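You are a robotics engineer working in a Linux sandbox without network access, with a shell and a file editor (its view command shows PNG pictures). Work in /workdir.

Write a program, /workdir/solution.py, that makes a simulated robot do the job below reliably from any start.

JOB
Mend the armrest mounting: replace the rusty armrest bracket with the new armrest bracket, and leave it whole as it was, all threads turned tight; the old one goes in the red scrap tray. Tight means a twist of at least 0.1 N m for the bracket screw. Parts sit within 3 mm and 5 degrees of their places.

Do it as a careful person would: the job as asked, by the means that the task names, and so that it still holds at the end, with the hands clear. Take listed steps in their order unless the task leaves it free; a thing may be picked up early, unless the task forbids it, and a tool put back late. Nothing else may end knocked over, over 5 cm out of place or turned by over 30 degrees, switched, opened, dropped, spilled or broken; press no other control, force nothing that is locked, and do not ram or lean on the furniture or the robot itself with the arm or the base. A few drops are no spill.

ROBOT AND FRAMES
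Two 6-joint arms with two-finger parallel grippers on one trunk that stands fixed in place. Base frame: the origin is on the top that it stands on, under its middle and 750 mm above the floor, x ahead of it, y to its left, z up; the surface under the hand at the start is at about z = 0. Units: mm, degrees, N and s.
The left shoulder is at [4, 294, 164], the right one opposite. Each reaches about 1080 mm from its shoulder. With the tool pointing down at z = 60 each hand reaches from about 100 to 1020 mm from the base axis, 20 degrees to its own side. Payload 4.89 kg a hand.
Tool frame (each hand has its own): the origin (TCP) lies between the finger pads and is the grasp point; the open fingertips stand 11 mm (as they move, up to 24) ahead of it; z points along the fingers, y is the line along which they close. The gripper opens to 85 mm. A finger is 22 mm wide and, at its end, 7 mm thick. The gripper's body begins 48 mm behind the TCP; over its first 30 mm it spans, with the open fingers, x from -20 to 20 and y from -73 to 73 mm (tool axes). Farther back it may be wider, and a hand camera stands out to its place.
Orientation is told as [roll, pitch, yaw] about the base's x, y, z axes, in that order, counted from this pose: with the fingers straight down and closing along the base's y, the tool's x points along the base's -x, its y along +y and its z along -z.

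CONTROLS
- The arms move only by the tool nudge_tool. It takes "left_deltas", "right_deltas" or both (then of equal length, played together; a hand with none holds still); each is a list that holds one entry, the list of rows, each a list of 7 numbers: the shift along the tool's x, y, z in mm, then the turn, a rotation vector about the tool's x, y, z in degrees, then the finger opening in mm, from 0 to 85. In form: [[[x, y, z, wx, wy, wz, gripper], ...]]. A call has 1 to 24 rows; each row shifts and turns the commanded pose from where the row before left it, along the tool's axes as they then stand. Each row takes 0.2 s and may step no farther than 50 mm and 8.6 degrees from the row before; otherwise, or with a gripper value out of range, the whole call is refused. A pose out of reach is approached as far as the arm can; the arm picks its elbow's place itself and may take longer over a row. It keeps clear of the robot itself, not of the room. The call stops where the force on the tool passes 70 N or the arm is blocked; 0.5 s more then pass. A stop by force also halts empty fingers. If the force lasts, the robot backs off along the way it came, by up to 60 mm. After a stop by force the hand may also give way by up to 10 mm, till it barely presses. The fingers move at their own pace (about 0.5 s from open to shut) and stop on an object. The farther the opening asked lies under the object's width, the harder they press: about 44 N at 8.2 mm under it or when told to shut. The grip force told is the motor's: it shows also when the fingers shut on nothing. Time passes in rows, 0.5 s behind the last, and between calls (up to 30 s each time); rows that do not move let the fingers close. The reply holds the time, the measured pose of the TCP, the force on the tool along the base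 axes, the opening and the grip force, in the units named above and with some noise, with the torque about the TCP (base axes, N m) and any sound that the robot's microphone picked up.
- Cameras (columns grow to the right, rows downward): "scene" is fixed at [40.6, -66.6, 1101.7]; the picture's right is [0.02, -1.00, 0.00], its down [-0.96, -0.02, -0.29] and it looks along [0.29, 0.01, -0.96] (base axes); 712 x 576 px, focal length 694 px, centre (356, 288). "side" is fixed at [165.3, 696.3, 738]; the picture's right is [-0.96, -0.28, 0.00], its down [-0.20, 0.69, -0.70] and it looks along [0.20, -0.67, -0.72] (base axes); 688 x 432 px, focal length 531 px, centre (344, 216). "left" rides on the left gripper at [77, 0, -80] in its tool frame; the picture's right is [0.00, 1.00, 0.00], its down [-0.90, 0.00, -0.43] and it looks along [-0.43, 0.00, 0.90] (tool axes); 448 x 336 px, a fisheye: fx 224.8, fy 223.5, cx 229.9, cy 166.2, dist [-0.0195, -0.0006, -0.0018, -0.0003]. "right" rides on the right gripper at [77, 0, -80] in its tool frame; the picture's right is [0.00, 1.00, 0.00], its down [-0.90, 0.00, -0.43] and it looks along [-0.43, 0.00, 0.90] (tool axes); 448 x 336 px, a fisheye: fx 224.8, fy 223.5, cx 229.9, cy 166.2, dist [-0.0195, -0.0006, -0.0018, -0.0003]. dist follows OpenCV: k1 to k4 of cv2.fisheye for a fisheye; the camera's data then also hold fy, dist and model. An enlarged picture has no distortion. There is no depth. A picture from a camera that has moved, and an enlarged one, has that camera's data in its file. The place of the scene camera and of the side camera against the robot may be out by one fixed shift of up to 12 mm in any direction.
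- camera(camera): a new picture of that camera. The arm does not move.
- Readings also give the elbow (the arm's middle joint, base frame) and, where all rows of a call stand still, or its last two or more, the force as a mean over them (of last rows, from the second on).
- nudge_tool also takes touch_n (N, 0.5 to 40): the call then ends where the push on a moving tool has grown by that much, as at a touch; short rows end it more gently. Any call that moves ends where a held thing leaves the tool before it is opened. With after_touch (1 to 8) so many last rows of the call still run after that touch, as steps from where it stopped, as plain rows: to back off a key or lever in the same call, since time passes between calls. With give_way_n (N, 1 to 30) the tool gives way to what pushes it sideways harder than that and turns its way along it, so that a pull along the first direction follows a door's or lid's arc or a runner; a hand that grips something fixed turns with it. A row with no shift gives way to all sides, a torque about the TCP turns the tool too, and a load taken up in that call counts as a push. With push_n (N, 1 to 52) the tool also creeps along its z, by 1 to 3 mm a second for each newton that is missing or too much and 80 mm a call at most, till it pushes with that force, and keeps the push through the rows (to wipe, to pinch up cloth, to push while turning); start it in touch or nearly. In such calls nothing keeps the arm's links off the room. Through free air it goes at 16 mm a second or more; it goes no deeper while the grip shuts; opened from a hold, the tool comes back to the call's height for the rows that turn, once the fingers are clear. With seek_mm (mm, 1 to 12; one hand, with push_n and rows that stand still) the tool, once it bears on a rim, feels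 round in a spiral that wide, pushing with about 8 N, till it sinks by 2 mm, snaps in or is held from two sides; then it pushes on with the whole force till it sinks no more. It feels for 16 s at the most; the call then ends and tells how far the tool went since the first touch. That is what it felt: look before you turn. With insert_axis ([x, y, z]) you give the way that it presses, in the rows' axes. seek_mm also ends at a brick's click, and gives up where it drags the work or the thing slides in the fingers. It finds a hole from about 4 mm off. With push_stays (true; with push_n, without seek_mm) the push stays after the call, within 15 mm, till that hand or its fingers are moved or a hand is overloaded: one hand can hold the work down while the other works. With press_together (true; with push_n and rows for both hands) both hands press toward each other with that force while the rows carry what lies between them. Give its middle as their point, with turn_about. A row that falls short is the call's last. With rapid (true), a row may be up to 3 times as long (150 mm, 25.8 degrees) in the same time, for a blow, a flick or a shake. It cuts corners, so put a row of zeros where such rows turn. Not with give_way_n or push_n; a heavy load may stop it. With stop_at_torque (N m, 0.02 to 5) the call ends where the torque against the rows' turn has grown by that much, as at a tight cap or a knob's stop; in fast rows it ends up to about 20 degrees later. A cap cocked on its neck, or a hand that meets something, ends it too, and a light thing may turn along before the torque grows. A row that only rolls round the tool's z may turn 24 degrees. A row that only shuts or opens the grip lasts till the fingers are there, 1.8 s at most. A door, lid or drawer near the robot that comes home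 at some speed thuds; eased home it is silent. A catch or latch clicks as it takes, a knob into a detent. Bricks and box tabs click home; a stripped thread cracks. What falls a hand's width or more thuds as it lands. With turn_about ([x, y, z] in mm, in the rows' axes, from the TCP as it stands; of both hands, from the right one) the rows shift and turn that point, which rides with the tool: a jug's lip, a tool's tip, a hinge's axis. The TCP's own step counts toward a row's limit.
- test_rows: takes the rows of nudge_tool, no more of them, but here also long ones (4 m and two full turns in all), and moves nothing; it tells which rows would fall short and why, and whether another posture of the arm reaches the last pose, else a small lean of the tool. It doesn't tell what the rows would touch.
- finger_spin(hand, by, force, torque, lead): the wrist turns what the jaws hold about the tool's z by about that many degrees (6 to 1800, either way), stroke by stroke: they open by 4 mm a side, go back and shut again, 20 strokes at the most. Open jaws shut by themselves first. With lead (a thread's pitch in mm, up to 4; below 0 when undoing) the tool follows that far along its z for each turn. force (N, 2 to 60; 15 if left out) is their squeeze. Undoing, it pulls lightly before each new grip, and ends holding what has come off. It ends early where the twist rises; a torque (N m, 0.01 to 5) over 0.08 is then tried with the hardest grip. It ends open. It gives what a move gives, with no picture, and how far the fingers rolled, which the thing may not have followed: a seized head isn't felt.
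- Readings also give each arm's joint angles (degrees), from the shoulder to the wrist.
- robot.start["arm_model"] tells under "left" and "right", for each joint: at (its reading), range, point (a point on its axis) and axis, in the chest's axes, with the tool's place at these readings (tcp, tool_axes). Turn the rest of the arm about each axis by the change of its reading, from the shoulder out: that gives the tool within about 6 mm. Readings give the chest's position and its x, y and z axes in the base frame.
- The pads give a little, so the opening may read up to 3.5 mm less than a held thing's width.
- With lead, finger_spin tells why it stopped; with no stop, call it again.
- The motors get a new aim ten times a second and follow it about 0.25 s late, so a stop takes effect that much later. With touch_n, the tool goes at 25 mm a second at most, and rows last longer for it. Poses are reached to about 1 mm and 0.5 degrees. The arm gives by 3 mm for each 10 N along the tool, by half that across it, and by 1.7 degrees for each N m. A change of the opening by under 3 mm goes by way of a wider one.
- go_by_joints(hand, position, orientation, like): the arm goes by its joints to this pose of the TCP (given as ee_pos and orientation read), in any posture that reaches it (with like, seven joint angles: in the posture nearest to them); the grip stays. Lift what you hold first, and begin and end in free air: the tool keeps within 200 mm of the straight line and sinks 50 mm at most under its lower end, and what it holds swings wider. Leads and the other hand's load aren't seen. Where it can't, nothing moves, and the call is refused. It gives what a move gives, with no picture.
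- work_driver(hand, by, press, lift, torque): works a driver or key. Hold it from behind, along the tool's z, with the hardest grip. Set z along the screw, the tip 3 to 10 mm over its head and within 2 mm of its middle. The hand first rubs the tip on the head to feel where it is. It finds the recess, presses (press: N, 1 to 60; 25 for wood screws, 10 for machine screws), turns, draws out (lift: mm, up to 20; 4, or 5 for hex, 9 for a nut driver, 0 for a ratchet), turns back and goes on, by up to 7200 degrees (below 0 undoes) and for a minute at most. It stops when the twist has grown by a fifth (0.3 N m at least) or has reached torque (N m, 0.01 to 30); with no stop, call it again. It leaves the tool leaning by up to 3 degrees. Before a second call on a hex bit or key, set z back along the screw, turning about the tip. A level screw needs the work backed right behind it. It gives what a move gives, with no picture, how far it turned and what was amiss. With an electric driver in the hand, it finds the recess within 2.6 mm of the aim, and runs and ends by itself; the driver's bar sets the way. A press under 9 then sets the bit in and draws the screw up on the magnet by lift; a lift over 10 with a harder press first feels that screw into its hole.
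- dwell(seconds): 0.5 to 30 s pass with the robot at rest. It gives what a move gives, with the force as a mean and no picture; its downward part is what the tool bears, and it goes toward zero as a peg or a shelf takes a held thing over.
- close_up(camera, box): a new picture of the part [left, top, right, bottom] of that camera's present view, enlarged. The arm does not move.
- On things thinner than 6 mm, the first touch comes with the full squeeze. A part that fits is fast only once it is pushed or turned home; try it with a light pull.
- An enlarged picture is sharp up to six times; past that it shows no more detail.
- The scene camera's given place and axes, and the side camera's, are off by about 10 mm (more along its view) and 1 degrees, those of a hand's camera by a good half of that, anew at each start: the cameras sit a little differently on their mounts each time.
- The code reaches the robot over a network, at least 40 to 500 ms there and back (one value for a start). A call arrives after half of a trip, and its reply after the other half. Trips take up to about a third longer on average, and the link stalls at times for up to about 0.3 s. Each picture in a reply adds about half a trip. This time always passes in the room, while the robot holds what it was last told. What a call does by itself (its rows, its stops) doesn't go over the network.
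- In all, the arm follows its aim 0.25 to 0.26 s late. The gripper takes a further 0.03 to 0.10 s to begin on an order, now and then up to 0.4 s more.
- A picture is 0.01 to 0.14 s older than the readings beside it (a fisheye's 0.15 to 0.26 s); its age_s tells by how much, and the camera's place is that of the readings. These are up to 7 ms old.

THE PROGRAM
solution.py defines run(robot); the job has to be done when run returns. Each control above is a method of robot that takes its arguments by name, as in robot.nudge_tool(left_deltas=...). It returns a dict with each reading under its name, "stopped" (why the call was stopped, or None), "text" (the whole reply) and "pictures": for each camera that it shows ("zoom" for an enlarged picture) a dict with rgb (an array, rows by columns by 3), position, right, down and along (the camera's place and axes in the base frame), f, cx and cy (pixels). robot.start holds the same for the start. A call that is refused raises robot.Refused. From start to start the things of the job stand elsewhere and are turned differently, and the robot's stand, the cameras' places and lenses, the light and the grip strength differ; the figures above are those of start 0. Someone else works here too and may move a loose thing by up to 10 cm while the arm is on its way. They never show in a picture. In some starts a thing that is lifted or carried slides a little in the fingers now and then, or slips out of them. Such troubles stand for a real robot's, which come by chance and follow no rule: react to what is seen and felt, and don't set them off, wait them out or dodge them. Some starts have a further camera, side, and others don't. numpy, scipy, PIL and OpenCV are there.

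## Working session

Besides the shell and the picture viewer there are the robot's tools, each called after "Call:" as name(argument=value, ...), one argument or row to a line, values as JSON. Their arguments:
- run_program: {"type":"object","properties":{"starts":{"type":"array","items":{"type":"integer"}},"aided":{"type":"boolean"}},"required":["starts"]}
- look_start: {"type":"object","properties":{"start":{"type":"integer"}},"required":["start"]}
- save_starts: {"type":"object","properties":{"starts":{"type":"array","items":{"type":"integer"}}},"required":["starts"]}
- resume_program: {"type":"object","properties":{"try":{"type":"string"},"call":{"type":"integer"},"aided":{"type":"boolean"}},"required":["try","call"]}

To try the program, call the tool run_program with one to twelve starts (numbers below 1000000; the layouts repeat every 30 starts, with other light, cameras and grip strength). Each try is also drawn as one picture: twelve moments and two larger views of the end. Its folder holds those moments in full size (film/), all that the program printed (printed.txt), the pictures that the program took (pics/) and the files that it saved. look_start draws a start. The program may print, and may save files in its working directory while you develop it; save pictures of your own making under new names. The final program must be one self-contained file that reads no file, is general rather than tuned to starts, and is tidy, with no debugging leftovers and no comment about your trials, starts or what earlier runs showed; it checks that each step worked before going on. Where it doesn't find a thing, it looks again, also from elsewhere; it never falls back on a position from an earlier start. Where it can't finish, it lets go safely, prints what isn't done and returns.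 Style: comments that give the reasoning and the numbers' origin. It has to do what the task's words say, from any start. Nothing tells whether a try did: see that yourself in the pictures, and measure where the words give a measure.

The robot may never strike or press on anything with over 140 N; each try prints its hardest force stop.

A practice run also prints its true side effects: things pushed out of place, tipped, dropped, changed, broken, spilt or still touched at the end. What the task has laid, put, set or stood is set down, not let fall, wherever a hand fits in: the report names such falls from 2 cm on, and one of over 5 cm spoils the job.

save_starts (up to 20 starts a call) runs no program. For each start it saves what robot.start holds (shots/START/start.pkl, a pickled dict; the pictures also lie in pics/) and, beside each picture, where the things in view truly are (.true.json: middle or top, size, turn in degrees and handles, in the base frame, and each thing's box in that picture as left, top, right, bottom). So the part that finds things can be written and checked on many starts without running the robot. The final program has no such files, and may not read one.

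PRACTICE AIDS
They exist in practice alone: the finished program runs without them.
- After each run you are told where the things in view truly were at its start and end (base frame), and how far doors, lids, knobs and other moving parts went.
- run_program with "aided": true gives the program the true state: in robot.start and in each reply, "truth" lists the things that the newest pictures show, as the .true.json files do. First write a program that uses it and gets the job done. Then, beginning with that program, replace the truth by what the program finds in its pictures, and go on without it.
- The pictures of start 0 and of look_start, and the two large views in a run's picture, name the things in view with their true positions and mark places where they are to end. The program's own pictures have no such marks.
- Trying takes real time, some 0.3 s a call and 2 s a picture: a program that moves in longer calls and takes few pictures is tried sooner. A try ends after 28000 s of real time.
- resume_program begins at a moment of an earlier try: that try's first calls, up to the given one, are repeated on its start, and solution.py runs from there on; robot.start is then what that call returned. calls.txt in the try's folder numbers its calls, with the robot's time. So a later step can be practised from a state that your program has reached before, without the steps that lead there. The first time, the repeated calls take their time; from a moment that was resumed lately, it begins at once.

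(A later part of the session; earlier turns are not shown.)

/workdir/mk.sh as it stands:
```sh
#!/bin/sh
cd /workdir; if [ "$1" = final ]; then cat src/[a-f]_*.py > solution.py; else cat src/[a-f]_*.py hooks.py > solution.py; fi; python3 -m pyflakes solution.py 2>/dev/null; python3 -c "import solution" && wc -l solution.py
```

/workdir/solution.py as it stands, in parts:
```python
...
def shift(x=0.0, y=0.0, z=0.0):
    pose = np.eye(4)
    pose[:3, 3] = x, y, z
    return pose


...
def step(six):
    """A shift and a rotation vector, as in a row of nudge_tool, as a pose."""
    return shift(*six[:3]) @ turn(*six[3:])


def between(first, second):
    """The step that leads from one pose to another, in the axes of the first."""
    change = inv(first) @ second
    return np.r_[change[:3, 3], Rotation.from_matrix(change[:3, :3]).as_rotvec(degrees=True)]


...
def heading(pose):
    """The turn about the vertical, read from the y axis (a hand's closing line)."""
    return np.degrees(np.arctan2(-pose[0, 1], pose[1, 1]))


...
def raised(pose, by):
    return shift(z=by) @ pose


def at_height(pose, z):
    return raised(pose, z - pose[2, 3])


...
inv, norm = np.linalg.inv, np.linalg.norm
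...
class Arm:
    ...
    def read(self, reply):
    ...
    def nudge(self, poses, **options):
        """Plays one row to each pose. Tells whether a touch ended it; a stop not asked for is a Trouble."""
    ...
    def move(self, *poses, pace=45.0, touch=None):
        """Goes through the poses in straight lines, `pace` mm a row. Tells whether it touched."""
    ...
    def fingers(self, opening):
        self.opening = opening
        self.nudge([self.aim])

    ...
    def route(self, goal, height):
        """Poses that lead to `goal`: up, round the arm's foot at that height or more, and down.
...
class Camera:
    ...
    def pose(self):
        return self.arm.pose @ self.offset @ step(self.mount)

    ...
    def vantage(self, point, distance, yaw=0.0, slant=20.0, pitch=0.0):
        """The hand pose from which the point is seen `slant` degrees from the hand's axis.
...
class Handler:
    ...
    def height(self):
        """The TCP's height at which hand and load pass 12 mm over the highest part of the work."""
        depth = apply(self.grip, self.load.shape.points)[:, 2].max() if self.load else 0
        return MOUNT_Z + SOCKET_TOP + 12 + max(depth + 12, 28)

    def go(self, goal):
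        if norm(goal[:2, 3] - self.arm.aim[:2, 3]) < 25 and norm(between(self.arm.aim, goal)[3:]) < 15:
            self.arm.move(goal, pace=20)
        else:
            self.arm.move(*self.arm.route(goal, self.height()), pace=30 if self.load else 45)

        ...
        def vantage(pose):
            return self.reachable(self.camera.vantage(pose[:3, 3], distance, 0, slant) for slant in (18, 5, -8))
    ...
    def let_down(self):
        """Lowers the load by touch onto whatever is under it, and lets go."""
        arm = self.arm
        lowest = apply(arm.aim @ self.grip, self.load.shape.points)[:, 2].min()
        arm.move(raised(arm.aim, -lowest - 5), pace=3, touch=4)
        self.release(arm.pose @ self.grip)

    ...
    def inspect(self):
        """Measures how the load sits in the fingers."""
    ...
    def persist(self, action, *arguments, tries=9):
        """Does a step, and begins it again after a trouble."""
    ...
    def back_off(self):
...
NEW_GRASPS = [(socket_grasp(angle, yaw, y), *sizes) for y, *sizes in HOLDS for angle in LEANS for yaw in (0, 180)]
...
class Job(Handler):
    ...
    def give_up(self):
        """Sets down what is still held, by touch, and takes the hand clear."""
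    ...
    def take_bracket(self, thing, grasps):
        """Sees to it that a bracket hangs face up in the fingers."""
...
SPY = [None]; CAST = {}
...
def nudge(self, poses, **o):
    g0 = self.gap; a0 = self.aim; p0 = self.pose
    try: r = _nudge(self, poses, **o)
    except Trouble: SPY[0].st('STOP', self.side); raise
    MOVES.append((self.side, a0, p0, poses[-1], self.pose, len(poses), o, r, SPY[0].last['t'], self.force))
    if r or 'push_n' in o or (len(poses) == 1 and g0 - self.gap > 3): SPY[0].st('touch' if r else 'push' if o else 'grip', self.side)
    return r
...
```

View /workdir/runs/066_start6/film.png

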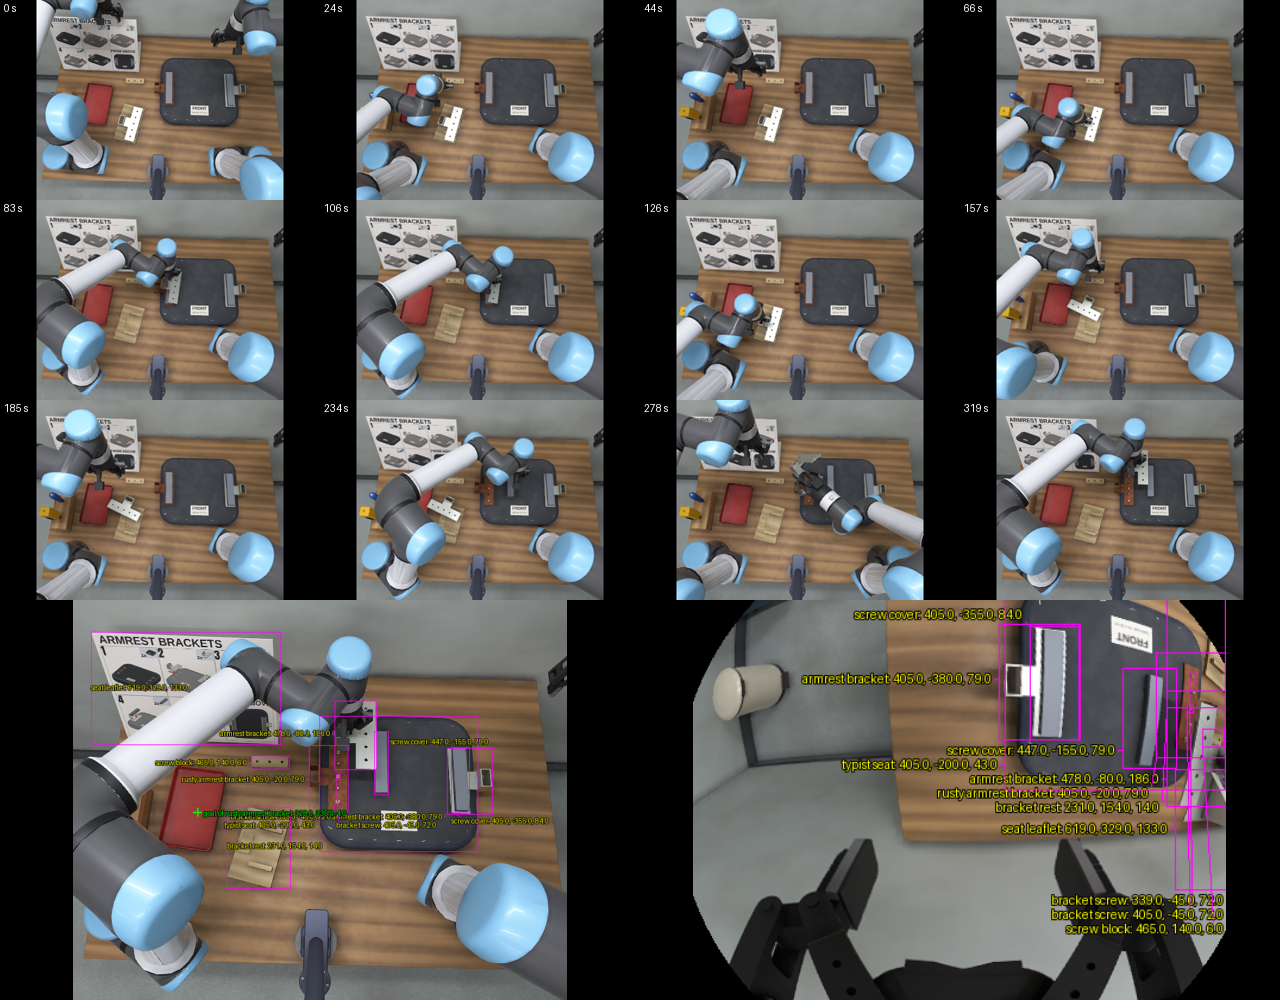

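```bash
cd /workdir && cat > drop.py <<'EOF'

def truth_of(name, near):
    r = SPY[0].robot.camera(camera='scene'); T = [t for t in r.get('truth', []) if t['name'] == name and 'centre' in t]
    T.sort(key=lambda t: norm(np.array(t['centre'][:2]) - near[:2]))
    return [(t['centre'], t.get('yaw'), t.get('tilt')) for t in T[:1]]
def drop_on_way(job, goal, share):
    arm = job.arm; poses = arm.route(goal, job.height()); path = []
    for a, b in zip([arm.aim] + poses, poses):
        c = between(a, b); k = int(max(norm(c[:3]) / 30, norm(c[3:]) / 7.5)) + 1
        path += [a @ step(c * (i + 1) / k) for i in range(k)]
    path = path[:max(5, int(share * len(path)) + 3)]
    if len(path) > 24: arm.nudge(path[:len(path) - 24]); path = path[-24:]
    rows = arm.rows(path)
    for r in rows[-4:]: r[6] = job.width + 14.0
    arm.read(SPY[0].nudge_tool(left_deltas=[rows])); arm.aim = arm.pose
    arm.nudge([arm.aim] * 2); arm.fingers(0.0); job.back_off()
def _run(robot):
    job = Job(robot); arm = job.arm; job.persist(job.get_bearings); job.persist(job.cover_off)
    rng = np.random.default_rng(int(abs(robot.start['left_ee_pos'][0]) * 10) + SEED); home = None
    def take(): job.take_bracket(job.new, NEW_GRASPS)
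    def over(): return job.camera.vantage(job.mount.pose[:3, 3], 215, heading(job.mount.pose @ inv(job.grip)), 1.5)
    def back():
        take(); job.go(over()); job.inspect()
        print('   held', job.width)
        job.go(shift(max(0, 240 - home[0, 3]), 0, 45) @ home @ inv(job.grip)); arm.move(raised(home, 30) @ inv(job.grip), pace=15); job.let_down()
    try:
        for k in range(3):
            job.persist(take)
            if home is None: home = job.new.pose
            n = float(rng.uniform(0.2, 0.9)); drop_on_way(job, at_height(over(), job.height()), n)
            print('drop %.2f' % n, arm.pose[:3, 3].round(), truth_of('armrest bracket', arm.pose[:3, 3]))
            job.persist(back, tries=5)
    except Unfinished as e: print('stopped', e); job.give_up()
SEED = 1
EOF
./mk.sh && cat drop.py >> solution.py
```

```text
1890 solution.py
```

Call:
run_program(
  starts=[0,6,12,14,22,27,29],
  aided=true,
)

```text
start 0: the program ran to its end; ended at 331 s after 204 calls; force stops 0; side effects: none; picture: runs/067_start0/film.png
truly, at the start (base frame, mm): armrest bracket middle [304.0, 89.0, 37.0], turned -105.0 degrees; armrest bracket middle [405.0, -430.0, 79.0], turned 90.0 degrees; screw cover middle [405.0, -95.0, 84.0], turned -90.0 degrees; screw cover middle [405.0, -405.0, 84.0], turned -90.0 degrees; rusty armrest bracket middle [405.0, -70.0, 79.0], turned -90.0 degrees; scrap top [243.0, 256.0, 4.0], turned -90.0 degrees; typist seat middle [405.0, -250.0, 43.0], turned -90.0 degrees; seat leaflet middle [628.0, 211.0, 133.0], turned -91.0 degrees; screw block middle [465.0, 90.0, 6.0], turned -90.0 degrees; bracket rest middle [304.0, 89.0, 14.0], turned -105.0 degrees; electric cross screwdriver middle [263.0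, 429.0, 159.0], turned 15.0 degrees; cross screwdriver middle [344.0, 450.0, 101.0], turned 15.0 degrees; red scrap tray middle [243.0, 256.0, 13.0], turned -90.0 degrees
truly, at the end (base frame, mm): armrest bracket middle [305.0, 90.0, 37.0], turned -105.0 degrees; armrest bracket middle [405.0, -430.0, 79.0], turned 90.0 degrees; bracket screw middle [339.0, -95.0, 72.0], turned -90.0 degrees; bracket screw middle [405.0, -95.0, 72.0], turned -90.0 degrees; bracket screw middle [471.0, -95.0, 72.0], turned -90.0 degrees; screw cover middle [446.0, -206.0, 79.0], turned -90.0 degrees; screw cover middle [405.0, -405.0, 84.0], turned -90.0 degrees; rusty armrest bracket middle [405.0, -70.0, 79.0], turned -90.0 degrees; scrap top [238.0, 309.0, 4.0], turned -75.0 degrees; bracket rest middle [304.0, 89.0, 14.0], turned -105.0 degrees; screw block middle [465.0, 90.0, 6.0], turned -90.0 degrees; red scrap tray middle [238.0, 309.0, 13.0], turned -75.0 degrees; electric cross screwdriver middle [263.0, 429.0, 159.0], turned 15.0 degrees; way bar (green end pushed in: it drives in; red: o middle [262.0, 433.0, 108.0], slid to -5.0 (shut -5.0, open 5.0); electric cross screwdriver shaft middle [263.0, 428.0, 55.0], turned to 0.0 degrees (shut 0.0, open 360.0); seat leaflet middle [628.0, 211.0, 133.0], turned -91.0 degrees
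truly, parts that move: way bar (green end pushed in: it drives in; red: o slides from -5 (shut) to 5 (open) mm: -5 at the start, -5 to -5 on the way, -5 at the end; electric cross screwdriver shaft turns from 0 (shut) to 360 (open) degrees: 0 at the start, 0 to 0 on the way, 0 at the end
drop 0.51 [428. -29. 229.] [([331.0, 14.0, 62.0], -107.0, 39)]   [t 106, call 85]
drop 0.87 [376.  40. 229.] [([329.0, 146.0, 28.0], -97.0, 8)]   [t 223, call 137]
drop 0.27 [363.  60. 228.] [([303.0, 96.0, 37.0], -105.0, 0)]   [t 290, call 178]

start 6: the program ran to its end; ended at 284 s after 188 calls; force stops 0; side effects: none; picture: runs/067_start6/film.png
truly, at the start (base frame, mm): armrest bracket middle [231.0, 154.0, 37.0], turned -103.0 degrees; armrest bracket middle [405.0, -380.0, 79.0], turned 90.0 degrees; screw cover middle [405.0, -45.0, 84.0], turned -90.0 degrees; screw cover middle [405.0, -355.0, 84.0], turned -90.0 degrees; rusty armrest bracket middle [405.0, -20.0, 79.0], turned -90.0 degrees; scrap top [329.0, 334.0, 4.0], turned -96.0 degrees; seat leaflet middle [619.0, 329.0, 133.0], turned -91.0 degrees; typist seat middle [405.0, -200.0, 43.0], turned -90.0 degrees; screw block middle [465.0, 140.0, 6.0], turned -90.0 degrees; red scrap tray middle [329.0, 334.0, 13.0], turned -96.0 degrees; cross screwdriver middle [322.0, 487.0, 101.0], turned -1.0 degrees
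truly, at the end (base frame, mm): armrest bracket middle [233.0, 153.0, 37.0], turned -103.0 degrees; armrest bracket middle [405.0, -380.0, 79.0], turned 90.0 degrees; bracket screw middle [339.0, -45.0, 72.0], turned -90.0 degrees; bracket screw middle [405.0, -45.0, 72.0], turned -90.0 degrees; bracket screw middle [471.0, -45.0, 72.0], turned -90.0 degrees; screw cover middle [444.0, -155.0, 79.0], turned -90.0 degrees; screw cover middle [405.0, -355.0, 84.0], turned -90.0 degrees; rusty armrest bracket middle [405.0, -20.0, 79.0], turned -90.0 degrees; scrap top [329.0, 334.0, 4.0], turned -96.0 degrees; bracket rest middle [230.0, 154.0, 14.0], turned -103.0 degrees; red scrap tray middle [329.0, 334.0, 13.0], turned -96.0 degrees; screw block middle [465.0, 140.0, 6.0], turned -90.0 degrees; electric cross screwdriver middle [238.0, 490.0, 159.0], turned -1.0 degrees; way bar (green end pushed in: it drives in; red: o middle [238.0, 495.0, 108.0], slid to -5.0 (shut -5.0, open 5.0); electric cross screwdriver shaft middle [238.0, 489.0, 55.0], turned to 0.0 degrees (shut 0.0, open 360.0); cross screwdriver middle [322.0, 487.0, 101.0], turned -1.0 degrees
truly, parts that move: way bar (green end pushed in: it drives in; red: o slides from -5 (shut) to 5 (open) mm: -5 at the start, -5 to -5 on the way, -5 at the end; electric cross screwdriver shaft turns from 0 (shut) to 360 (open) degrees: 0 at the start, 0 to 0 on the way, 0 at the end
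drop 0.84 [477. -44. 228.] [([428.0, -65.0, 91.0], -87.0, 14)]   [t 108, call 82]
drop 0.79 [477. -45. 228.] [([399.0, -20.0, 108.0], -97.0, 25)]   [t 174, call 122]
drop 0.56 [398.  34. 228.] [([296.0, 67.0, 24.0], -100.0, 19)]   [t 238, call 162]

start 12: the program ran to its end; ended at 340 s after 188 calls; force stops 0; side effects: none; picture: runs/067_start12/film.png
truly, at the start (base frame, mm): armrest bracket middle [246.0, 204.0, 37.0], turned -74.0 degrees; armrest bracket middle [405.0, -330.0, 79.0], turned 90.0 degrees; screw cover middle [405.0, 5.0, 84.0], turned -90.0 degrees; screw cover middle [405.0, -305.0, 84.0], turned -90.0 degrees; rusty armrest bracket middle [405.0, 30.0, 79.0], turned -90.0 degrees; scrap top [327.0, 393.0, 4.0], turned -90.0 degrees; seat leaflet middle [595.0, 306.0, 133.0], turned -90.0 degrees; typist seat middle [405.0, -150.0, 43.0], turned -90.0 degrees; screw block middle [465.0, 190.0, 6.0], turned -90.0 degrees; bracket rest middle [246.0, 204.0, 14.0], turned -74.0 degrees; red scrap tray middle [327.0, 393.0, 13.0], turned -90.0 degrees
truly, at the end (base frame, mm): armrest bracket middle [247.0, 202.0, 37.0], turned -74.0 degrees; armrest bracket middle [405.0, -330.0, 79.0], turned 90.0 degrees; bracket screw middle [339.0, 5.0, 72.0], turned -90.0 degrees; bracket screw middle [405.0, 5.0, 72.0], turned -90.0 degrees; bracket screw middle [471.0, 5.0, 72.0], turned -90.0 degrees; screw cover middle [444.0, -106.0, 79.0], turned -90.0 degrees; screw cover middle [405.0, -305.0, 84.0], turned -90.0 degrees; rusty armrest bracket middle [405.0, 30.0, 79.0], turned -90.0 degrees; scrap top [327.0, 393.0, 4.0], turned -90.0 degrees; bracket rest middle [246.0, 203.0, 14.0], turned -74.0 degrees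; red scrap tray middle [327.0, 393.0, 13.0], turned -90.0 degrees; screw block middle [465.0, 190.0, 6.0], turned -90.0 degrees; electric cross screwdriver middle [241.0, 532.0, 159.0], turned 3.0 degrees; way bar (green end pushed in: it drives in; red: o middle [241.0, 537.0, 108.0], slid to -5.0 (shut -5.0, open 5.0); electric cross screwdriver shaft middle [241.0, 532.0, 55.0], turned to 0.0 degrees (shut 0.0, open 360.0); tool block middle [283.0, 534.0, 35.0], turned 3.0 degrees
truly, parts that move: way bar (green end pushed in: it drives in; red: o slides from -5 (shut) to 5 (open) mm: -5 at the start, -5 to -5 on the way, -5 at the end; electric cross screwdriver shaft turns from 0 (shut) to 360 (open) degrees: 0 at the start, 0 to 0 on the way, 0 at the end
drop 0.36 [338. 142. 227.] [([261.0, 184.0, 37.0], -74.0, 0)]   [t 131, call 82]
drop 0.87 [477.   5. 230.] [([426.0, -1.0, 94.0], -89.0, 19)]   [t 212, call 122]
drop 0.29 [315. 160. 227.] [([243.0, 206.0, 37.0], -74.0, 0)]   [t 288, call 162]

start 14: the program ran to its end; ended at 354 s after 204 calls; force stops 0; side effects: none; picture: runs/067_start14/film.png
truly, at the start (base frame, mm): armrest bracket middle [173.0, 123.0, 37.0], turned -91.0 degrees; armrest bracket middle [355.0, -380.0, 79.0], turned 90.0 degrees; screw cover middle [355.0, -45.0, 84.0], turned -90.0 degrees; screw cover middle [355.0, -355.0, 84.0], turned -90.0 degrees; rusty armrest bracket middle [355.0, -20.0, 79.0], turned -90.0 degrees; scrap top [282.0, 284.0, 4.0], turned -92.0 degrees; seat leaflet middle [564.0, 270.0, 133.0], turned -87.0 degrees; typist seat middle [355.0, -200.0, 43.0], turned -90.0 degrees; screw block middle [415.0, 140.0, 6.0], turned -90.0 degrees; red scrap tray middle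 [282.0, 284.0, 13.0], turned -92.0 degrees; cross screwdriver middle [290.0, 491.0, 101.0], turned 14.0 degrees
truly, at the end (base frame, mm): armrest bracket middle [201.0, 31.0, 41.0], turned 92.0 degrees; armrest bracket middle [355.0, -380.0, 79.0], turned 90.0 degrees; bracket screw middle [289.0, -45.0, 72.0], turned -90.0 degrees; bracket screw middle [355.0, -45.0, 72.0], turned -90.0 degrees; screw cover middle [395.0, -155.0, 79.0], turned -90.0 degrees; screw cover middle [355.0, -355.0, 84.0], turned -90.0 degrees; rusty armrest bracket middle [355.0, -20.0, 79.0], turned -90.0 degrees; scrap top [282.0, 284.0, 4.0], turned -92.0 degrees; electric cross screwdriver middle [209.0, 472.0, 159.0], turned 14.0 degrees; cross screwdriver middle [290.0, 491.0, 101.0], turned 14.0 degrees; way bar (green end pushed in: it drives in; red: o middle [207.0, 477.0, 108.0], slid to -5.0 (shut -5.0, open 5.0); electric cross screwdriver shaft middle [209.0, 472.0, 55.0], turned to 0.0 degrees (shut 0.0, open 360.0); tool block middle [250.0, 482.0, 35.0], turned 14.0 degrees; red scrap tray middle [282.0, 284.0, 13.0], turned -92.0 degrees
truly, parts that move: way bar (green end pushed in: it drives in; red: o slides from -5 (shut) to 5 (open) mm: -5 at the start, -5 to -5 on the way, -5 at the end; electric cross screwdriver shaft turns from 0 (shut) to 360 (open) degrees: 0 at the start, 0 to 0 on the way, 0 at the end
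drop 0.71 [403. -27. 228.] [([313.0, 9.0, 104.0], -93.0, 16)]   [t 103, call 82]
drop 0.30 [268.  85. 227.] [([185.0, 115.0, 37.0], -91.0, 0)]   [t 166, call 122]
drop 0.34 [287.  66. 227.] [([201.0, 31.0, 41.0], 92.0, 119)]   [t 232, call 162]
stopped the new bracket was not found within reach   [t 350, call 200]

start 22: the program ran to its end; ended at 298 s after 130 calls; force stops 0; side effects: none; picture: runs/067_start22/film.png
truly, at the start (base frame, mm): armrest bracket middle [336.0, 167.0, 37.0], turned -91.0 degrees; armrest bracket middle [405.0, -330.0, 79.0], turned 90.0 degrees; screw cover middle [405.0, 5.0, 84.0], turned -90.0 degrees; screw cover middle [405.0, -305.0, 84.0], turned -90.0 degrees; rusty armrest bracket middle [405.0, 30.0, 79.0], turned -90.0 degrees; scrap top [362.0, 369.0, 4.0], turned -95.0 degrees; seat leaflet middle [617.0, 379.0, 133.0], turned -93.0 degrees; typist seat middle [405.0, -150.0, 43.0], turned -90.0 degrees; screw block middle [465.0, 190.0, 6.0], turned -90.0 degrees; red scrap tray middle [362.0, 369.0, 13.0], turned -95.0 degrees; bracket rest middle [336.0, 167.0, 14.0], turned -91.0 degrees; cross screwdriver middle [353.0, 515.0, 101.0], turned -3.0 degrees
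truly, at the end (base frame, mm): armrest bracket middle [352.0, 64.0, 49.0], turned 100.0 degrees; armrest bracket middle [405.0, -330.0, 79.0], turned 90.0 degrees; bracket screw middle [339.0, 5.0, 72.0], turned -90.0 degrees; bracket screw middle [405.0, 5.0, 72.0], turned -90.0 degrees; bracket screw middle [471.0, 5.0, 72.0], turned -90.0 degrees; screw cover middle [446.0, -105.0, 79.0], turned -90.0 degrees; screw cover middle [405.0, -305.0, 84.0], turned -90.0 degrees; rusty armrest bracket middle [405.0, 30.0, 79.0], turned -90.0 degrees; scrap top [362.0, 369.0, 4.0], turned -95.0 degrees; electric cross screwdriver middle [270.0, 520.0, 159.0], turned -3.0 degrees; cross screwdriver middle [353.0, 515.0, 101.0], turned -3.0 degrees; way bar (green end pushed in: it drives in; red: o middle [270.0, 525.0, 108.0], slid to -5.0 (shut -5.0, open 5.0); tool block middle [312.0, 517.0, 35.0], turned -3.0 degrees; red scrap tray middle [362.0, 369.0, 13.0], turned -95.0 degrees
truly, parts that move: way bar (green end pushed in: it drives in; red: o slides from -5 (shut) to 5 (open) mm: -5 at the start, -5 to -5 on the way, -5 at the end
drop 0.45 [414.  91. 228.] [([352.0, 64.0, 49.0], 100.0, 94)]   [t 109, call 83]
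stopped the new bracket was not found within reach   [t 294, call 128]

start 27: the program ran to its end; ended at 365 s after 218 calls; force stops 0; side effects: none; picture: runs/067_start27/film.png
truly, at the start (base frame, mm): armrest bracket middle [233.0, 224.0, 37.0], turned -91.0 degrees; armrest bracket middle [355.0, -330.0, 79.0], turned 90.0 degrees; screw cover middle [355.0, 5.0, 84.0], turned -90.0 degrees; screw cover middle [355.0, -305.0, 84.0], turned -90.0 degrees; rusty armrest bracket middle [355.0, 30.0, 79.0], turned -90.0 degrees; scrap top [256.0, 392.0, 4.0], turned -91.0 degrees; seat leaflet middle [573.0, 389.0, 133.0], turned -91.0 degrees; typist seat middle [355.0, -150.0, 43.0], turned -90.0 degrees; screw block middle [415.0, 190.0, 6.0], turned -90.0 degrees; cross screwdriver middle [261.0, 546.0, 101.0], turned 2.0 degrees; red scrap tray middle [256.0, 392.0, 13.0], turned -91.0 degrees; bracket rest middle [233.0, 224.0, 14.0], turned -91.0 degrees
truly, at the end (base frame, mm): armrest bracket middle [345.0, -229.0, 87.0], turned -92.0 degrees; armrest bracket middle [355.0, -330.0, 79.0], turned 90.0 degrees; bracket screw middle [290.0, 5.0, 72.0], turned -90.0 degrees; bracket screw middle [356.0, 5.0, 72.0], turned -90.0 degrees; bracket screw middle [422.0, 5.0, 72.0], turned -90.0 degrees; screw cover middle [396.0, -106.0, 79.0], turned -90.0 degrees; screw cover middle [355.0, -305.0, 84.0], turned -90.0 degrees; rusty armrest bracket middle [356.0, 30.0, 79.0], turned -90.0 degrees; scrap top [256.0, 392.0, 4.0], turned -91.0 degrees; typist seat middle [355.0, -150.0, 43.0], turned -90.0 degrees
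truly, parts that move: way bar (green end pushed in: it drives in; red: o slides from -5 (shut) to 5 (open) mm: -5 at the start, -5 to -5 on the way, -5 at the end; electric cross screwdriver shaft turns from 0 (shut) to 360 (open) degrees: 0 at the start, 0 to 0 on the way, 0 at the end
drop 0.44 [342. 122. 229.] [([282.0, 153.0, 34.0], -90.0, 32)]   [t 125, call 83]
drop 0.33 [309. 167. 228.] [([249.0, 218.0, 37.0], -92.0, 0)]   [t 201, call 124]
drop 0.52 [359.  98. 227.] [([301.0, 106.0, 17.0], -100.0, 9)]   [t 280, call 167]
trouble: the new bracket does not show in the fingers as it should   [t 316, call 186]
trouble: the new bracket does not show in the fingers as it should   [t 324, call 191]
trouble: the new bracket does not show in the fingers as it should   [t 332, call 196]
trouble: the new bracket does not show in the fingers as it should   [t 340, call 201]
trouble: the new bracket does not show in the fingers as it should   [t 348, call 206]
stopped the new bracket does not show in the fingers as it should   [t 354, call 209]

start 29: the program ran to its end; ended at 219 s after 121 calls; force stops 0; side effects: none; picture: runs/067_start29/film.png
truly, at the start (base frame, mm): armrest bracket middle [298.0, 165.0, 37.0], turned -104.0 degrees; armrest bracket middle [405.0, -380.0, 79.0], turned 90.0 degrees; screw cover middle [405.0, -45.0, 84.0], turned -90.0 degrees; screw cover middle [405.0, -355.0, 84.0], turned -90.0 degrees; rusty armrest bracket middle [405.0, -20.0, 79.0], turned -90.0 degrees; scrap top [321.0, 340.0, 4.0], turned -85.0 degrees; screw block middle [465.0, 140.0, 6.0], turned -90.0 degrees; seat leaflet middle [609.0, 315.0, 133.0], turned -90.0 degrees; bracket rest middle [298.0, 165.0, 14.0], turned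 -104.0 degrees; typist seat middle [405.0, -200.0, 43.0], turned -90.0 degrees; electric cross screwdriver middle [331.0, 484.0, 159.0], turned 8.0 degrees
truly, at the end (base frame, mm): armrest bracket middle [393.0, 57.0, 53.0], turned -93.0 degrees; armrest bracket middle [405.0, -380.0, 79.0], turned 90.0 degrees; bracket screw middle [339.0, -45.0, 72.0], turned -90.0 degrees; bracket screw middle [405.0, -45.0, 72.0], turned -90.0 degrees; bracket screw middle [471.0, -45.0, 72.0], turned -90.0 degrees; screw cover middle [447.0, -155.0, 79.0], turned -90.0 degrees; screw cover middle [405.0, -355.0, 84.0], turned -90.0 degrees; rusty armrest bracket middle [405.0, -20.0, 79.0], turned -90.0 degrees; scrap top [321.0, 340.0, 4.0], turned -85.0 degrees; electric cross screwdriver middle [331.0, 484.0, 159.0], turned 8.0 degrees; way bar (green end pushed in: it drives in; red: o middle [331.0, 489.0, 108.0], slid to -5.0 (shut -5.0, open 5.0); cross screwdriver middle [414.0, 495.0, 101.0], turned 8.0 degrees; electric cross screwdriver shaft middle [332.0, 483.0, 55.0], turned to 0.0 degrees (shut 0.0, open 360.0); tool block middle [374.0, 489.0, 35.0], turned 8.0 degrees; red scrap tray middle [321.0, 340.0, 13.0], turned -85.0 degrees
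truly, parts that move: way bar (green end pushed in: it drives in; red: o slides from -5 (shut) to 5 (open) mm: -5 at the start, -5 to -5 on the way, -5 at the end; electric cross screwdriver shaft turns from 0 (shut) to 360 (open) degrees: 0 at the start, 0 to 0 on the way, 0 at the end
drop 0.64 [441.   4. 230.] [([393.0, 57.0, 53.0], -93.0, 69)]   [t 98, call 82]
stopped the new bracket was not found within reach   [t 215, call 119]
```

```bash
cd /workdir; tail -22 runs/067_start27/dev.txt | cut -c1-170; for s in 14 22 29; do echo == $s; awk '/^drop/{n++; buf=""} {buf=buf"\n"$0} END{print buf}' runs/067_start$s/dev.txt | cut -c1-150 | head -14; done; ls runs/067_start14/film; cat pv.py; cat src/c_eye.py
```

```text
      touch t 250.4 [235.2, 259.5, 60.2] [0.3, 0.1, -0.7] F [0.5, -0.3, -4.7] T [0.19, 0.03, 0.0] gap 26.0 
      release: off [ 0. -0.  0. -0.  0.  0.]
   p031 NEW OK [233.4 199.4  33.1] -0.7 [0.74, 0.75] [1.0, 1.0] err [ 0.7  0.4 -0. ] tilt 0/0
      grip t 264.6 [234.2, 261.1, 59.0] [-0.4, 0.1, -0.7] F [0.3, -0.4, -0.3] T [0.0, 0.16, -0.07] gap 26.0 
      > heard: thud t 273.6
drop 0.52 [359.  98. 227.] [([301.0, 106.0, 17.0], -100.0, 9)]   [t 280, call 167]
   p033 NEW OK [297.1  82.3   8.7] -9.5 [0.8, 0.83] [0.9, 1.0] err [ 0.1  0.  -0.3] tilt 9/9
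   p034 NEW OK [297.2  83.4   9.1] -9.5 [0.77, 0.77] [1.0, 1.0] err [0.1 1.1 0. ] tilt 9/9
      grip t 306.3 [307.1, 139.2, 44.3] [9.1, -0.1, -9.5] F [0.0, 0.9, 2.0] T [0.07, 0.3, 0.01] gap 26.2 
   p035 NEW NONE [426.2 -56.1 184.2] 0.2 [0.26, 0.36] [0.9, 0.5] err [ 9.1 -0.1  6.2] tilt 58/0
trouble: the new bracket does not show in the fingers as it should   [t 316, call 186]
   p036 NEW NONE [425.  -56.  183.6] -0.2 [0.26, 0.35] [0.9, 0.5] err [ 9.1 -0.   6.8] tilt 58/0
trouble: the new bracket does not show in the fingers as it should   [t 324, call 191]
   p037 NEW NONE [425.6 -55.7 184.3] 0.2 [0.29, 0.39] [0.9, 0.6] err [9.5 0.3 6.2] tilt 58/0
trouble: the new bracket does not show in the fingers as it should   [t 332, call 196]
   p038 NEW NONE [426.  -56.2 184.5] -0.3 [0.24, 0.34] [1.0, 0.5] err [ 9.2 -0.2  6.6] tilt 58/0
trouble: the new bracket does not show in the fingers as it should   [t 340, call 201]
   p039 NEW NONE [425.7 -55.9 184. ] 0.2 [0.28, 0.36] [1.0, 0.6] err [9.6 0.  7. ] tilt 58/0
trouble: the new bracket does not show in the fingers as it should   [t 348, call 206]
stopped the new bracket does not show in the fingers as it should   [t 354, call 209]
      touch t 360.2 [374.3, -190.9, 165.6] [-0.1, 0.2, -0.6] F [-0.3, -0.9, -3.8] T [0.19, -0.03, 0.0] gap 26.0 
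      release: off [-0.  0.  0.  0. -0. -0.]
== 14

drop 0.34 [287.  66. 227.] [([201.0, 31.0, 41.0], 92.0, 119)]   [t 232, call 162]
   p035 NEW NONE [ 192.2 -173.8   78.9] -89.5 [0.32, 0.39] [1.0, 1.0] err [  15.2 -204.6   46. ] tilt 119/9
   p036 NEW NONE [ 402.2 -151.7   78.9] 0.9 [0.26, 0.41] [1.0, 1.0] err [ 46.9 252.2   8. ] tilt 0/9
   p039 NEW NONE [578.  136.1  33. ] -85.8 [0.34, 0.42] [1.0, 1.0] err [401.9 106.9  -4. ] tilt 119/0
   p040 NEW NONE [520.1 317.4  33. ] 80.1 [0.3, 0.34] [1.0, 1.0] err [294.5 290.7  -4. ] tilt 119/0
   p042 NEW NONE [ 197.3 -201.1   33. ] -89.5 [0.39, 0.4] [1.0, 1.0] err [-132.7  179.1  -42. ] tilt 0/0
   p043 NEW NONE [ 197.3 -198.1   33. ] -89.5 [0.41, 0.41] [1.0, 1.0] err [-132.7  182.1  -42. ] tilt 0/0
   p045 NEW NONE [486.7 111.8  78.9] -85.8 [0.37, 0.45] [1.0, 1.0] err [309.6  82.6  46. ] tilt 119/10
   p046 NEW NONE [ 408.5 -160.1    8.9] 0.9 [0.3, 0.41] [1.0, 1.0] err [ 53.1 243.9 -62. ] tilt 0/9
   p048 NEW NONE [488.2 298.8  33. ] -89.5 [0.3, 0.41] [1.0, 1.0] err [312.2 268.   -4. ] tilt 119/0
   p049 NEW NONE [484.8 343.8  33. ] -85.8 [0.41, 0.43] [1.0, 1.0] err [308.7 314.6  -4. ] tilt 119/0
   p050 NEW NONE [509.6 236.1  33. ] 83.8 [0.25, 0.36] [1.0, 1.0] err [283.7 207.8  -4. ] tilt 119/0
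stopped the new bracket was not found within reach   [t 350, call 200]
== 22

drop 0.45 [414.  91. 228.] [([352.0, 64.0, 49.0], 100.0, 94)]   [t 109, call 83]
   p024 NEW NONE [644.6 254.4   8.9] 87.6 [0.28, 0.4] [1.0, 1.0] err [268.6 191.5 -32. ] tilt 94/9
   p025 NEW NONE [654.4 304.5   8.9] -93.3 [0.28, 0.42] [1.0, 1.0] err [326.4 239.1 -32. ] tilt 94/9
   p026 NEW NONE [610.1 272.4  78.9] -93.3 [0.34, 0.46] [1.0, 1.0] err [282.1 207.   38. ] tilt 94/9
   p028 NEW NONE [571.8 397.6   8.9] 68.7 [0.26, 0.33] [1.0, 1.0] err [197.4 342.3 -32. ] tilt 94/9
   p029 NEW NONE [640.7 285.4   8.9] -93.3 [0.33, 0.44] [1.0, 1.0] err [312.7 220.  -32. ] tilt 94/9
   p030 NEW NONE [539.8 365.3  33. ] -93.3 [0.29, 0.39] [1.0, 1.0] err [212.8 299.9 -12. ] tilt 94/0
   p032 NEW NONE [586.3 219.6  33. ] -161.2 [0.35, 0.44] [1.0, 1.0] err [242.4 132.  -12. ] tilt 94/0
   p033 NEW NONE [582.1 219.2  33. ] -161.2 [0.37, 0.43] [1.0, 1.0] err [238.2 131.5 -12. ] tilt 94/0
   p034 NEW NONE [ 247.9 -136.3    8.9] -89.5 [0.36, 0.46] [1.0, 1.0] err [ -80.1 -200.2  -32. ] tilt 94/9
   p036 NEW NONE [528.2 472.   78.9] 68.7 [0.28, 0.35] [1.0, 1.0] err [153.8 416.7  38. ] tilt 94/9
   p038 NEW NONE [ 238.  -175.2   33. ] -89.5 [0.35, 0.36] [1.0, 1.0] err [-142.  155.  -42.] tilt 0/0
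   p039 NEW NONE [446.1 -95.1  78.9] -180.0 [0.25, 0.44] [1.0, 1.0] err [  94.1 -183.1   38. ] tilt 94/9
== 29

drop 0.64 [441.   4. 230.] [([393.0, 57.0, 53.0], -93.0, 69)]   [t 98, call 82]
   p023 NEW NONE [516.7 203.1  78.9] -89.5 [0.34, 0.42] [1.0, 1.0] err [147.7 146.3  34. ] tilt 69/9
   p024 NEW NONE [639.3 242.    8.9] -93.3 [0.34, 0.42] [1.0, 1.0] err [270.3 183.6 -36. ] tilt 69/9
   p025 NEW NONE [ 231.6 -193.8    8.9] -89.5 [0.32, 0.4] [1.0, 1.0] err [-149.4  186.4  -62. ] tilt 0/9
   p027 NEW NONE [594.5 112.9  33. ] 0.9 [0.32, 0.41] [1.0, 1.0] err [201.1  80.9 -16. ] tilt 69/0
   p028 NEW NONE [ 468.6 -162.1    8.9] 0.9 [0.36, 0.39] [1.0, 1.0] err [  75.2 -195.1  -36. ] tilt 69/9
   p031 NEW NONE [537.8 328.7   8.9] -89.5 [0.29, 0.37] [1.0, 1.0] err [168.8 271.9 -36. ] tilt 69/9
   p033 NEW NONE [ 251.9 -200.6   33. ] -89.5 [0.4, 0.47] [1.0, 1.0] err [-128.1  179.6  -42. ] tilt 0/0
   p034 NEW NONE [ 249.5 -226.6   33. ] -89.5 [0.36, 0.47] [1.0, 1.0] err [-130.5  153.6  -42. ] tilt 0/0
   p037 NEW NONE [ 257.1 -187.9   33. ] -89.5 [0.33, 0.37] [1.0, 1.0] err [-122.9  192.3  -42. ] tilt 0/0
   p038 NEW NONE [ 452.6 -151.5   78.9] 4.7 [0.24, 0.46] [1.0, 1.0] err [  57.6 -184.5   34. ] tilt 69/10
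stopped the new bracket was not found within reach   [t 215, call 119]
00_0s.png
01_26s.png
02_43s.png
03_69s.png
04_90s.png
05_110s.png
06_130s.png
07_163s.png
08_198s.png
09_245s.png
10_298s.png
11_354s.png
"""pv.py run:n run:n ... : draws logged fits (n with a trailing r: raw)"""
import sys
from dv import *
def show(items,cols=5,size=270,out='v/a.png'):
    ims=[]
    for item in items:
        if ':' in item: r,item=item.split(':'); a,b=r.split('_'); run=f'runs/{a}_start{b}'; LOG=pickle.load(open(run+'/log.pkl','rb'))
        raw=item.endswith('r'); n=int(item.rstrip('r'))
        p=load(f'{run}/p{n:03d}.pkl'); it=[]
        for l in LOG:
            if l['n']==n and not raw:
                for T,nm in l['screens']:
                    if nm: p.behind(globals()[nm[0]],T)
                it.append((globals()[l['shape']],l['pose'] if l['pose'] is not None else l['guesses'][0]))
        ims.append(draw(p,it,size/max(p.rgb.shape)))
    mont(ims,out,cols,1,items)
if __name__=='__main__': show(sys.argv[1:])


# -------------------------------------------------------------------- seeing

def told_pose(data):
    """A camera's pose as its picture's data tell it."""
    pose = shift(*data['position'])
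    pose[:3, :3] = Rotation.from_matrix(np.column_stack([data['right'], data['down'], data['along']])).as_matrix()
    return pose


def hue(rgb):
    """The logarithms of red/green and of blue/green; the 4 keeps the grain of dark pixels down."""
    return np.log((rgb[..., ::2] + 4) / (rgb[..., 1:2] + 4))


class Picture:
    """An enlarged (hence pinhole) picture of the hand's camera."""

    def __init__(self, data, tool, gap, mount, cast):
        self.rgb = cv2.GaussianBlur(np.asarray(data['rgb'], np.float32), (0, 0), 0.7)
        self.focal, self.cast = data['f'], cast
        self.centre = np.array([data['cx'], data['cy']]) - 0.5  # from pixel corners to pixel middles
        self.told = told_pose(data)
        self.screens = [(tool, solid) for solid in gripper_solids(gap)]
        self.remount(mount)

    def remount(self, mount):
        """Corrects the camera's told place by the step `mount`."""
        self.pose = self.told @ step(mount)
        self.eye = self.pose[:3, 3]
        return self

    def behind(self, shape, pose):
        """Notes that this thing hides what lies behind it."""
        self.screens = self.screens + [(pose, solid) for solid in shape.solids]
        return self

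    def pixels(self, points):
        local = (points - self.eye) @ self.pose[:3, :3]
        return local[..., :2] / np.maximum(local[..., 2:], 1.0) * self.focal + self.centre

    def sight(self, pixel):
        return self.pose[:3, :3] @ unit(np.r_[pixel - self.centre, self.focal])

    def colours(self, pixels, rgb=None):
        """The colours at a 2-D array of pixels; NaN outside the picture."""
        pixels = np.clip(pixels, -9, 9999).astype(np.float32)
        return cv2.remap(self.rgb if rgb is None else rgb, pixels[..., 0], pixels[..., 1],
                         cv2.INTER_LINEAR, borderValue=(np.nan,) * 3)

    def sees(self, points):
        """Which points are in the frame and not behind the gripper or a noted thing."""
        pixels = self.pixels(points)
        seen = np.all((pixels > 3) & (pixels < np.array(self.rgb.shape[1::-1]) - 4), axis=-1)
        for pose, solid in self.screens:
            seen &= ~solid.hides(apply(inv(pose), points), apply(inv(pose), self.eye))
        return seen

    def likeness(self, rgb, colour):
        """1 inside a colour's ranges, fading to 0 within 10 % outside. What is overexposed may be of any colour."""
        ratios, (low, high) = hue(rgb) - self.cast, np.log(colour).T
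        return np.clip(1 + np.minimum(ratios - low, high - ratios).min(axis=-1) / 0.1, 0.7 * (rgb[..., 1] > 245), 1)

    def tint(self, points, colour):
        """How well the picture shows this colour at these points, 0 to 1; NaN if none is seen."""
        points = points[self.sees(points)]
        if not len(points):
            return np.nan
        return float(np.mean(self.likeness(self.colours(self.pixels(points)[None]), colour)))

    def brass(self, blur):
        """A map of how little red and blue the picture shows beside its green, blurred by so many pixels.

        Brass reads 0.3 to 0.7, the block 0.15, the table under 0.1 even in the shade, grey and rust 0 or less.
        """
        index = -np.sum(hue(cv2.GaussianBlur(self.rgb, (0, 0), blur / 2)) - self.cast, axis=-1)
        return cv2.GaussianBlur(np.clip(index, 0.05, 0.35).astype(np.float32), (0, 0), blur)

    def specks(self, size, count):
        """The lines of sight to the spots, about `size` pixels across, that are more brassy than most round them."""
        inner = self.brass(size / 4)
        rows, columns = np.indices(inner.shape)
        pixels = np.dstack([columns, rows])
        ring = [self.colours(pixels + offset[:2], inner) for offset in circle(1.1 * size, corners=12)]
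        score = np.nan_to_num(inner - np.sort(ring, axis=0)[-3])
        for _ in range(count):
            pixel = pixels.reshape(-1, 2)[np.argmax(score)]
            if score.max() > 0.03:
                yield self.sight(pixel)
            score[norm(pixels - pixel, axis=-1) < 1.2 * size] = 0


class Edges:
    """Where a picture shows the edges of a shape that stands at about `pose`.

    Each visible edge point looks across its edge, `reach` mm to either side, for
    the most marked change of colour; a near change is preferred to a far one.
    """

    def __init__(self, picture, shape, pose, reach):
        self.picture, self.tolerance = picture, shape.tolerance
        index = shape.visible(apply(inv(pose), picture.eye))
        index = index[picture.sees(apply(pose, shape.points[index]))]
        self.points, self.weight = shape.points[index], shape.weights[index]
        world = apply(pose, self.points)
        pixels = picture.pixels(world)
        self.scale = norm(world - picture.eye, axis=1) / picture.focal  # mm a pixel
        along = unit(picture.pixels(apply(pose, self.points + 0.1 * shape.tangents[index])) - pixels)
        self.across = along @ [[0, 1], [-1, 0]]
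        self.found, self.clear = pixels, np.zeros(len(index))
        if not len(index):
            return
        span = max(2.5, reach / np.median(self.scale))
        offsets = np.arange(-np.ceil(2 * span) - 2, np.ceil(2 * span) + 3) / 2
        line = pixels[:, None] + offsets[:, None] * self.across[:, None]
        profile = sum(picture.colours(line + side * along[:, None]) for side in (-1.5, 0, 1.5)) / 3
        # Sensor noise grows with the root of the brightness, so the root evens it out.
        change = np.nan_to_num(norm(np.sqrt(profile[:, 2:]) - np.sqrt(profile[:, :-2]), axis=-1))
        before, here, after = change[:, :-2], change[:, 1:-1], change[:, 2:]
        offsets = offsets[2:-2]
        marked = here / (here + 0.35) * ((here >= before) & (here > after))
        best = np.arange(len(index)), np.argmax(marked * np.exp(-(offsets / span) ** 2), axis=1)
        bend = np.minimum(before[best] + after[best] - 2 * here[best], -1e-6)
        offset = offsets[best[1]] + np.clip((before[best] - after[best]) / bend / 4, -0.25, 0.25)
        self.found = pixels + offset[:, None] * self.across
        self.clear = np.clip(marked[best] / 0.2 - 0.6, 0, 1)  # grain alone stays under 0.12

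    def misses(self, pose):
        """By how many mm the model's edges miss those found."""
        pixels = self.picture.pixels(apply(pose, self.points))
        return np.sum((pixels - self.found) * self.across, axis=1) * self.scale

    def costs(self, pose, slack):
        """The misses, cut down so that a point that took a wrong edge hardly pulls."""
        misses = self.misses(pose) / slack
        return np.sign(misses) * np.sqrt(np.log1p(misses ** 2) * self.clear * self.weight)

    def support(self, pose):
        """How much of the model's visible edges the picture bears out."""
        hits = np.abs(self.misses(pose)) < np.maximum(self.tolerance, self.scale)
        return np.sum(self.weight * self.clear * hits)

    def agreement(self, pose):
        """The same as a share of them all."""
        return self.support(pose) / max(15.0, self.weight.sum())


def fit(shape, picture, guess, doubt, stages=(1, 1, 2, 3, 4)):
    """The pose near `guess` at which the shape best matches the picture, and how well (0 to 1).

    `doubt` says, in the shape's axes, how far each of the three shifts and three
    turns may be off; 0 holds it fixed. In each of the `stages` the edges look less far.
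    """
    doubt, amounts = np.array(doubt, float), np.zeros(6)
    for reach in shape.spacing / np.array(stages):
        edges = Edges(picture, shape, guess @ step(amounts * doubt), reach)
        amounts = least_squares(lambda trial: np.r_[trial, edges.costs(guess @ step(trial * doubt), reach / 3)],
                                amounts, max_nfev=12).x
    pose = guess @ step(amounts * doubt)
    return pose, edges.agreement(pose)


def search(shape, picture, guesses, radius, count, apart=False):
    """The `count` likeliest poses of a shape (if `apart`, each at another place), with scores from 0 to 1.

    Each of the guesses (which differ in turn or height) is tried at every level
    shift within `radius`. For this the picture is redrawn from straight above,
    once for each height at which the shape has edges or colours.
    """
    middle = guesses[0][:3, 3]
    pixel = norm(picture.eye - middle) / picture.focal
    cell = max(radius / 80, shape.spacing / 2, 1.3 * pixel)
    outline = np.vstack([shape.points] + [points for points, _ in shape.patches])
    extent = max(np.abs(apply(guess, outline) - middle)[:, :2].max() for guess in guesses)
    span, border = int(radius / cell), int(extent / cell) + 2
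    ticks = np.arange(-span - border, span + border + 1) * cell
    grid = np.stack(np.meshgrid(ticks, ticks, 0.0, indexing='ij'), axis=-1)[:, :, 0] + middle
    smooth = cv2.GaussianBlur(picture.rgb, (0, 0), 0.4 * cell / pixel)

    @cache
    def view(height):
        colours = picture.colours(picture.pixels(grid + [0, 0, height * cell]), smooth)
        return colours, *np.gradient(np.sqrt(colours), axis=(0, 1))

    @cache
    def evidence(height, kind):
        """A map of a colour (a pair of ranges), or of edges that run one way (an angle)."""
        colours, dx, dy = view(height)
        if isinstance(kind, tuple):
            return np.nan_to_num(picture.likeness(colours, kind)).astype(np.float32)
        c, s = float(np.cos(np.radians(kind))), float(np.sin(np.radians(kind)))
        change = np.nan_to_num(np.maximum(norm(c * dy - s * dx, axis=-1) - norm(c * dx + s * dy, axis=-1), 0))
        return cv2.GaussianBlur(change / (change + 0.2), (0, 0), 0.7)

    def mean(points, kinds, weights):
        total = np.zeros((2 * span + 1,) * 2, np.float32)
        cells = np.round((points - middle) / cell).astype(int) + [border, border, 0]
        for (i, j, height), kind, weight in zip(cells, kinds, weights):
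            total += weight * evidence(height, kind)[i:i + len(total), j:j + len(total)]
        return total / max(sum(weights), 1e-6)

    scores = []
    for guess in guesses:
        index = shape.visible(apply(inv(guess), picture.eye))
        index = index[::len(index) // 120 + 1]
        points, tangents = apply(guess, shape.points[index]), shape.tangents[index] @ guess[:3, :3].T
        sight = points - picture.eye
        tangents = tangents - sight * tangents[:, 2:] / sight[:, 2:]  # as they run on the map
        angles = np.round(np.degrees(np.arctan2(tangents[:, 1], tangents[:, 0])) / 15) % 12 * 15
        score = mean(points, angles, shape.weights[index])
        for points, colour in shape.patches:
            score *= 0.1 + 0.9 * mean(apply(guess, points), [colour] * len(points), [1] * len(points))
        scores.append(score)
    scores, results = np.array(scores), []
    for _ in range(count):
        k, i, j = np.unravel_index(np.argmax(scores), scores.shape)
        results.append((shift((i - span) * cell, (j - span) * cell) @ guesses[k], float(scores[k, i, j])))
        scores[slice(None) if apart else k, max(i - 6, 0):i + 7, max(j - 6, 0):j + 7] = 0
    return results


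def locate(shape, picture, guesses, radius, doubt, least=0.5):
    """The shape's pose near the guesses, or None unless its colours and `least` of its edges show there."""
    best = None
    for guess in guesses[:1] + [hit for hit, _ in search(shape, picture, guesses, radius, 12)]:
        pose, share = fit(shape, picture, guess, doubt)
        tints = [picture.tint(apply(pose, points), colour) for points, colour in shape.patches]
        if share > least and not any(tint < 0.4 for tint in tints):
            best, least = pose, share
        if least > 0.9:
            break
    return best


def match_brass(shape, pictures, guesses, radius):
    """The guess, shifted by up to `radius`, whose silhouettes cover most brass in the pictures, or None.

    Brass in a silhouette counts for it and anything else against it, so a pose can neither leave brass out nor
    take background in. The lines of sight to the best place in each picture then cross at the thing.
    """
    origin, covers, lines = guesses[0][:3, 3], [], []
    for picture in pictures:
        scale = picture.focal / norm(picture.eye - origin)
        brass = picture.brass(0.4 * scale)
        pixels = np.dstack(np.indices(brass.shape)[::-1])
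        near = norm(pixels - picture.pixels(origin), axis=-1) < radius * scale
        ground, peak = np.median(brass), max(0.25, brass[near].max(initial=0))
        brass = np.minimum((brass - ground) / (peak - ground + 1e-3), 1) - 0.45
        half = int(scale * norm(shape.points, axis=1).max())
        for guess in guesses:
            mask = np.zeros((2 * half + 1,) * 2, np.float32)
            for solid in shape.solids:
                corners = picture.pixels(apply(guess, solid.hull.points)) - picture.pixels(guess[:3, 3]) + half
                cv2.fillConvexPoly(mask, cv2.convexHull(corners.round().astype(np.int32)), 1.0)
            cover = np.where(near, cv2.filter2D(brass, -1, mask) / scale ** 2, -99)
            covers.append(cover.max())
            lines.append((picture.eye, picture.sight(pixels.reshape(-1, 2)[np.argmax(cover)])))
    covers = np.reshape(covers, (len(pictures), -1))
    clear = np.flatnonzero(covers.max(axis=1) > 0.5 * covers.max())  # in the others something hides it
    best = np.argmax(covers[clear].sum(axis=0))
    if len(clear) < 2 or covers.max() < 15:  # mm2; a screw gives 30 to 55
        return None
    place, miss = crossing([lines[k * len(guesses) + best] for k in clear])
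    return shift(*(place - guesses[best][:3, 3])) @ guesses[best] if miss < 2.5 else None


def calibrate(shape, pictures, poses, height):
    """The step that corrects the camera's told place, and the share of edges that bear it out.

    `poses` are where each picture alone puts the same unmoved thing. They differ
    only because the camera sits otherwise than told, and the right step makes
    them one, at the thing's known height.
    """
    doubt = np.array([8, 8, 8, 1, 1, 1, 20, 20, 0, 0.3, 0.3, 5.0])
    amounts, first = np.zeros(12), at_height(poses[0], height)
    edge_sets = [Edges(p, shape, pose, 1.0) for p, pose in zip(pictures, poses)]
    for slack in (10, 1, 0.3, 0.2, 0.2):

        def costs(trial):
            for picture in pictures:
                picture.remount((trial * doubt)[:6])
            pose = first @ step((trial * doubt)[6:])
            return np.concatenate([trial * min(1, 0.3 / slack)] + [e.costs(pose, slack) for e in edge_sets])

        amounts = least_squares(costs, amounts, max_nfev=30).x
        mount, pose = (amounts * doubt)[:6], first @ step((amounts * doubt)[6:])
        edge_sets = [Edges(p.remount(mount), shape, pose, min(3.0, 0.6 + slack)) for p in pictures]
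    return mount, pose, np.median([edges.agreement(pose) for edges in edge_sets])
```

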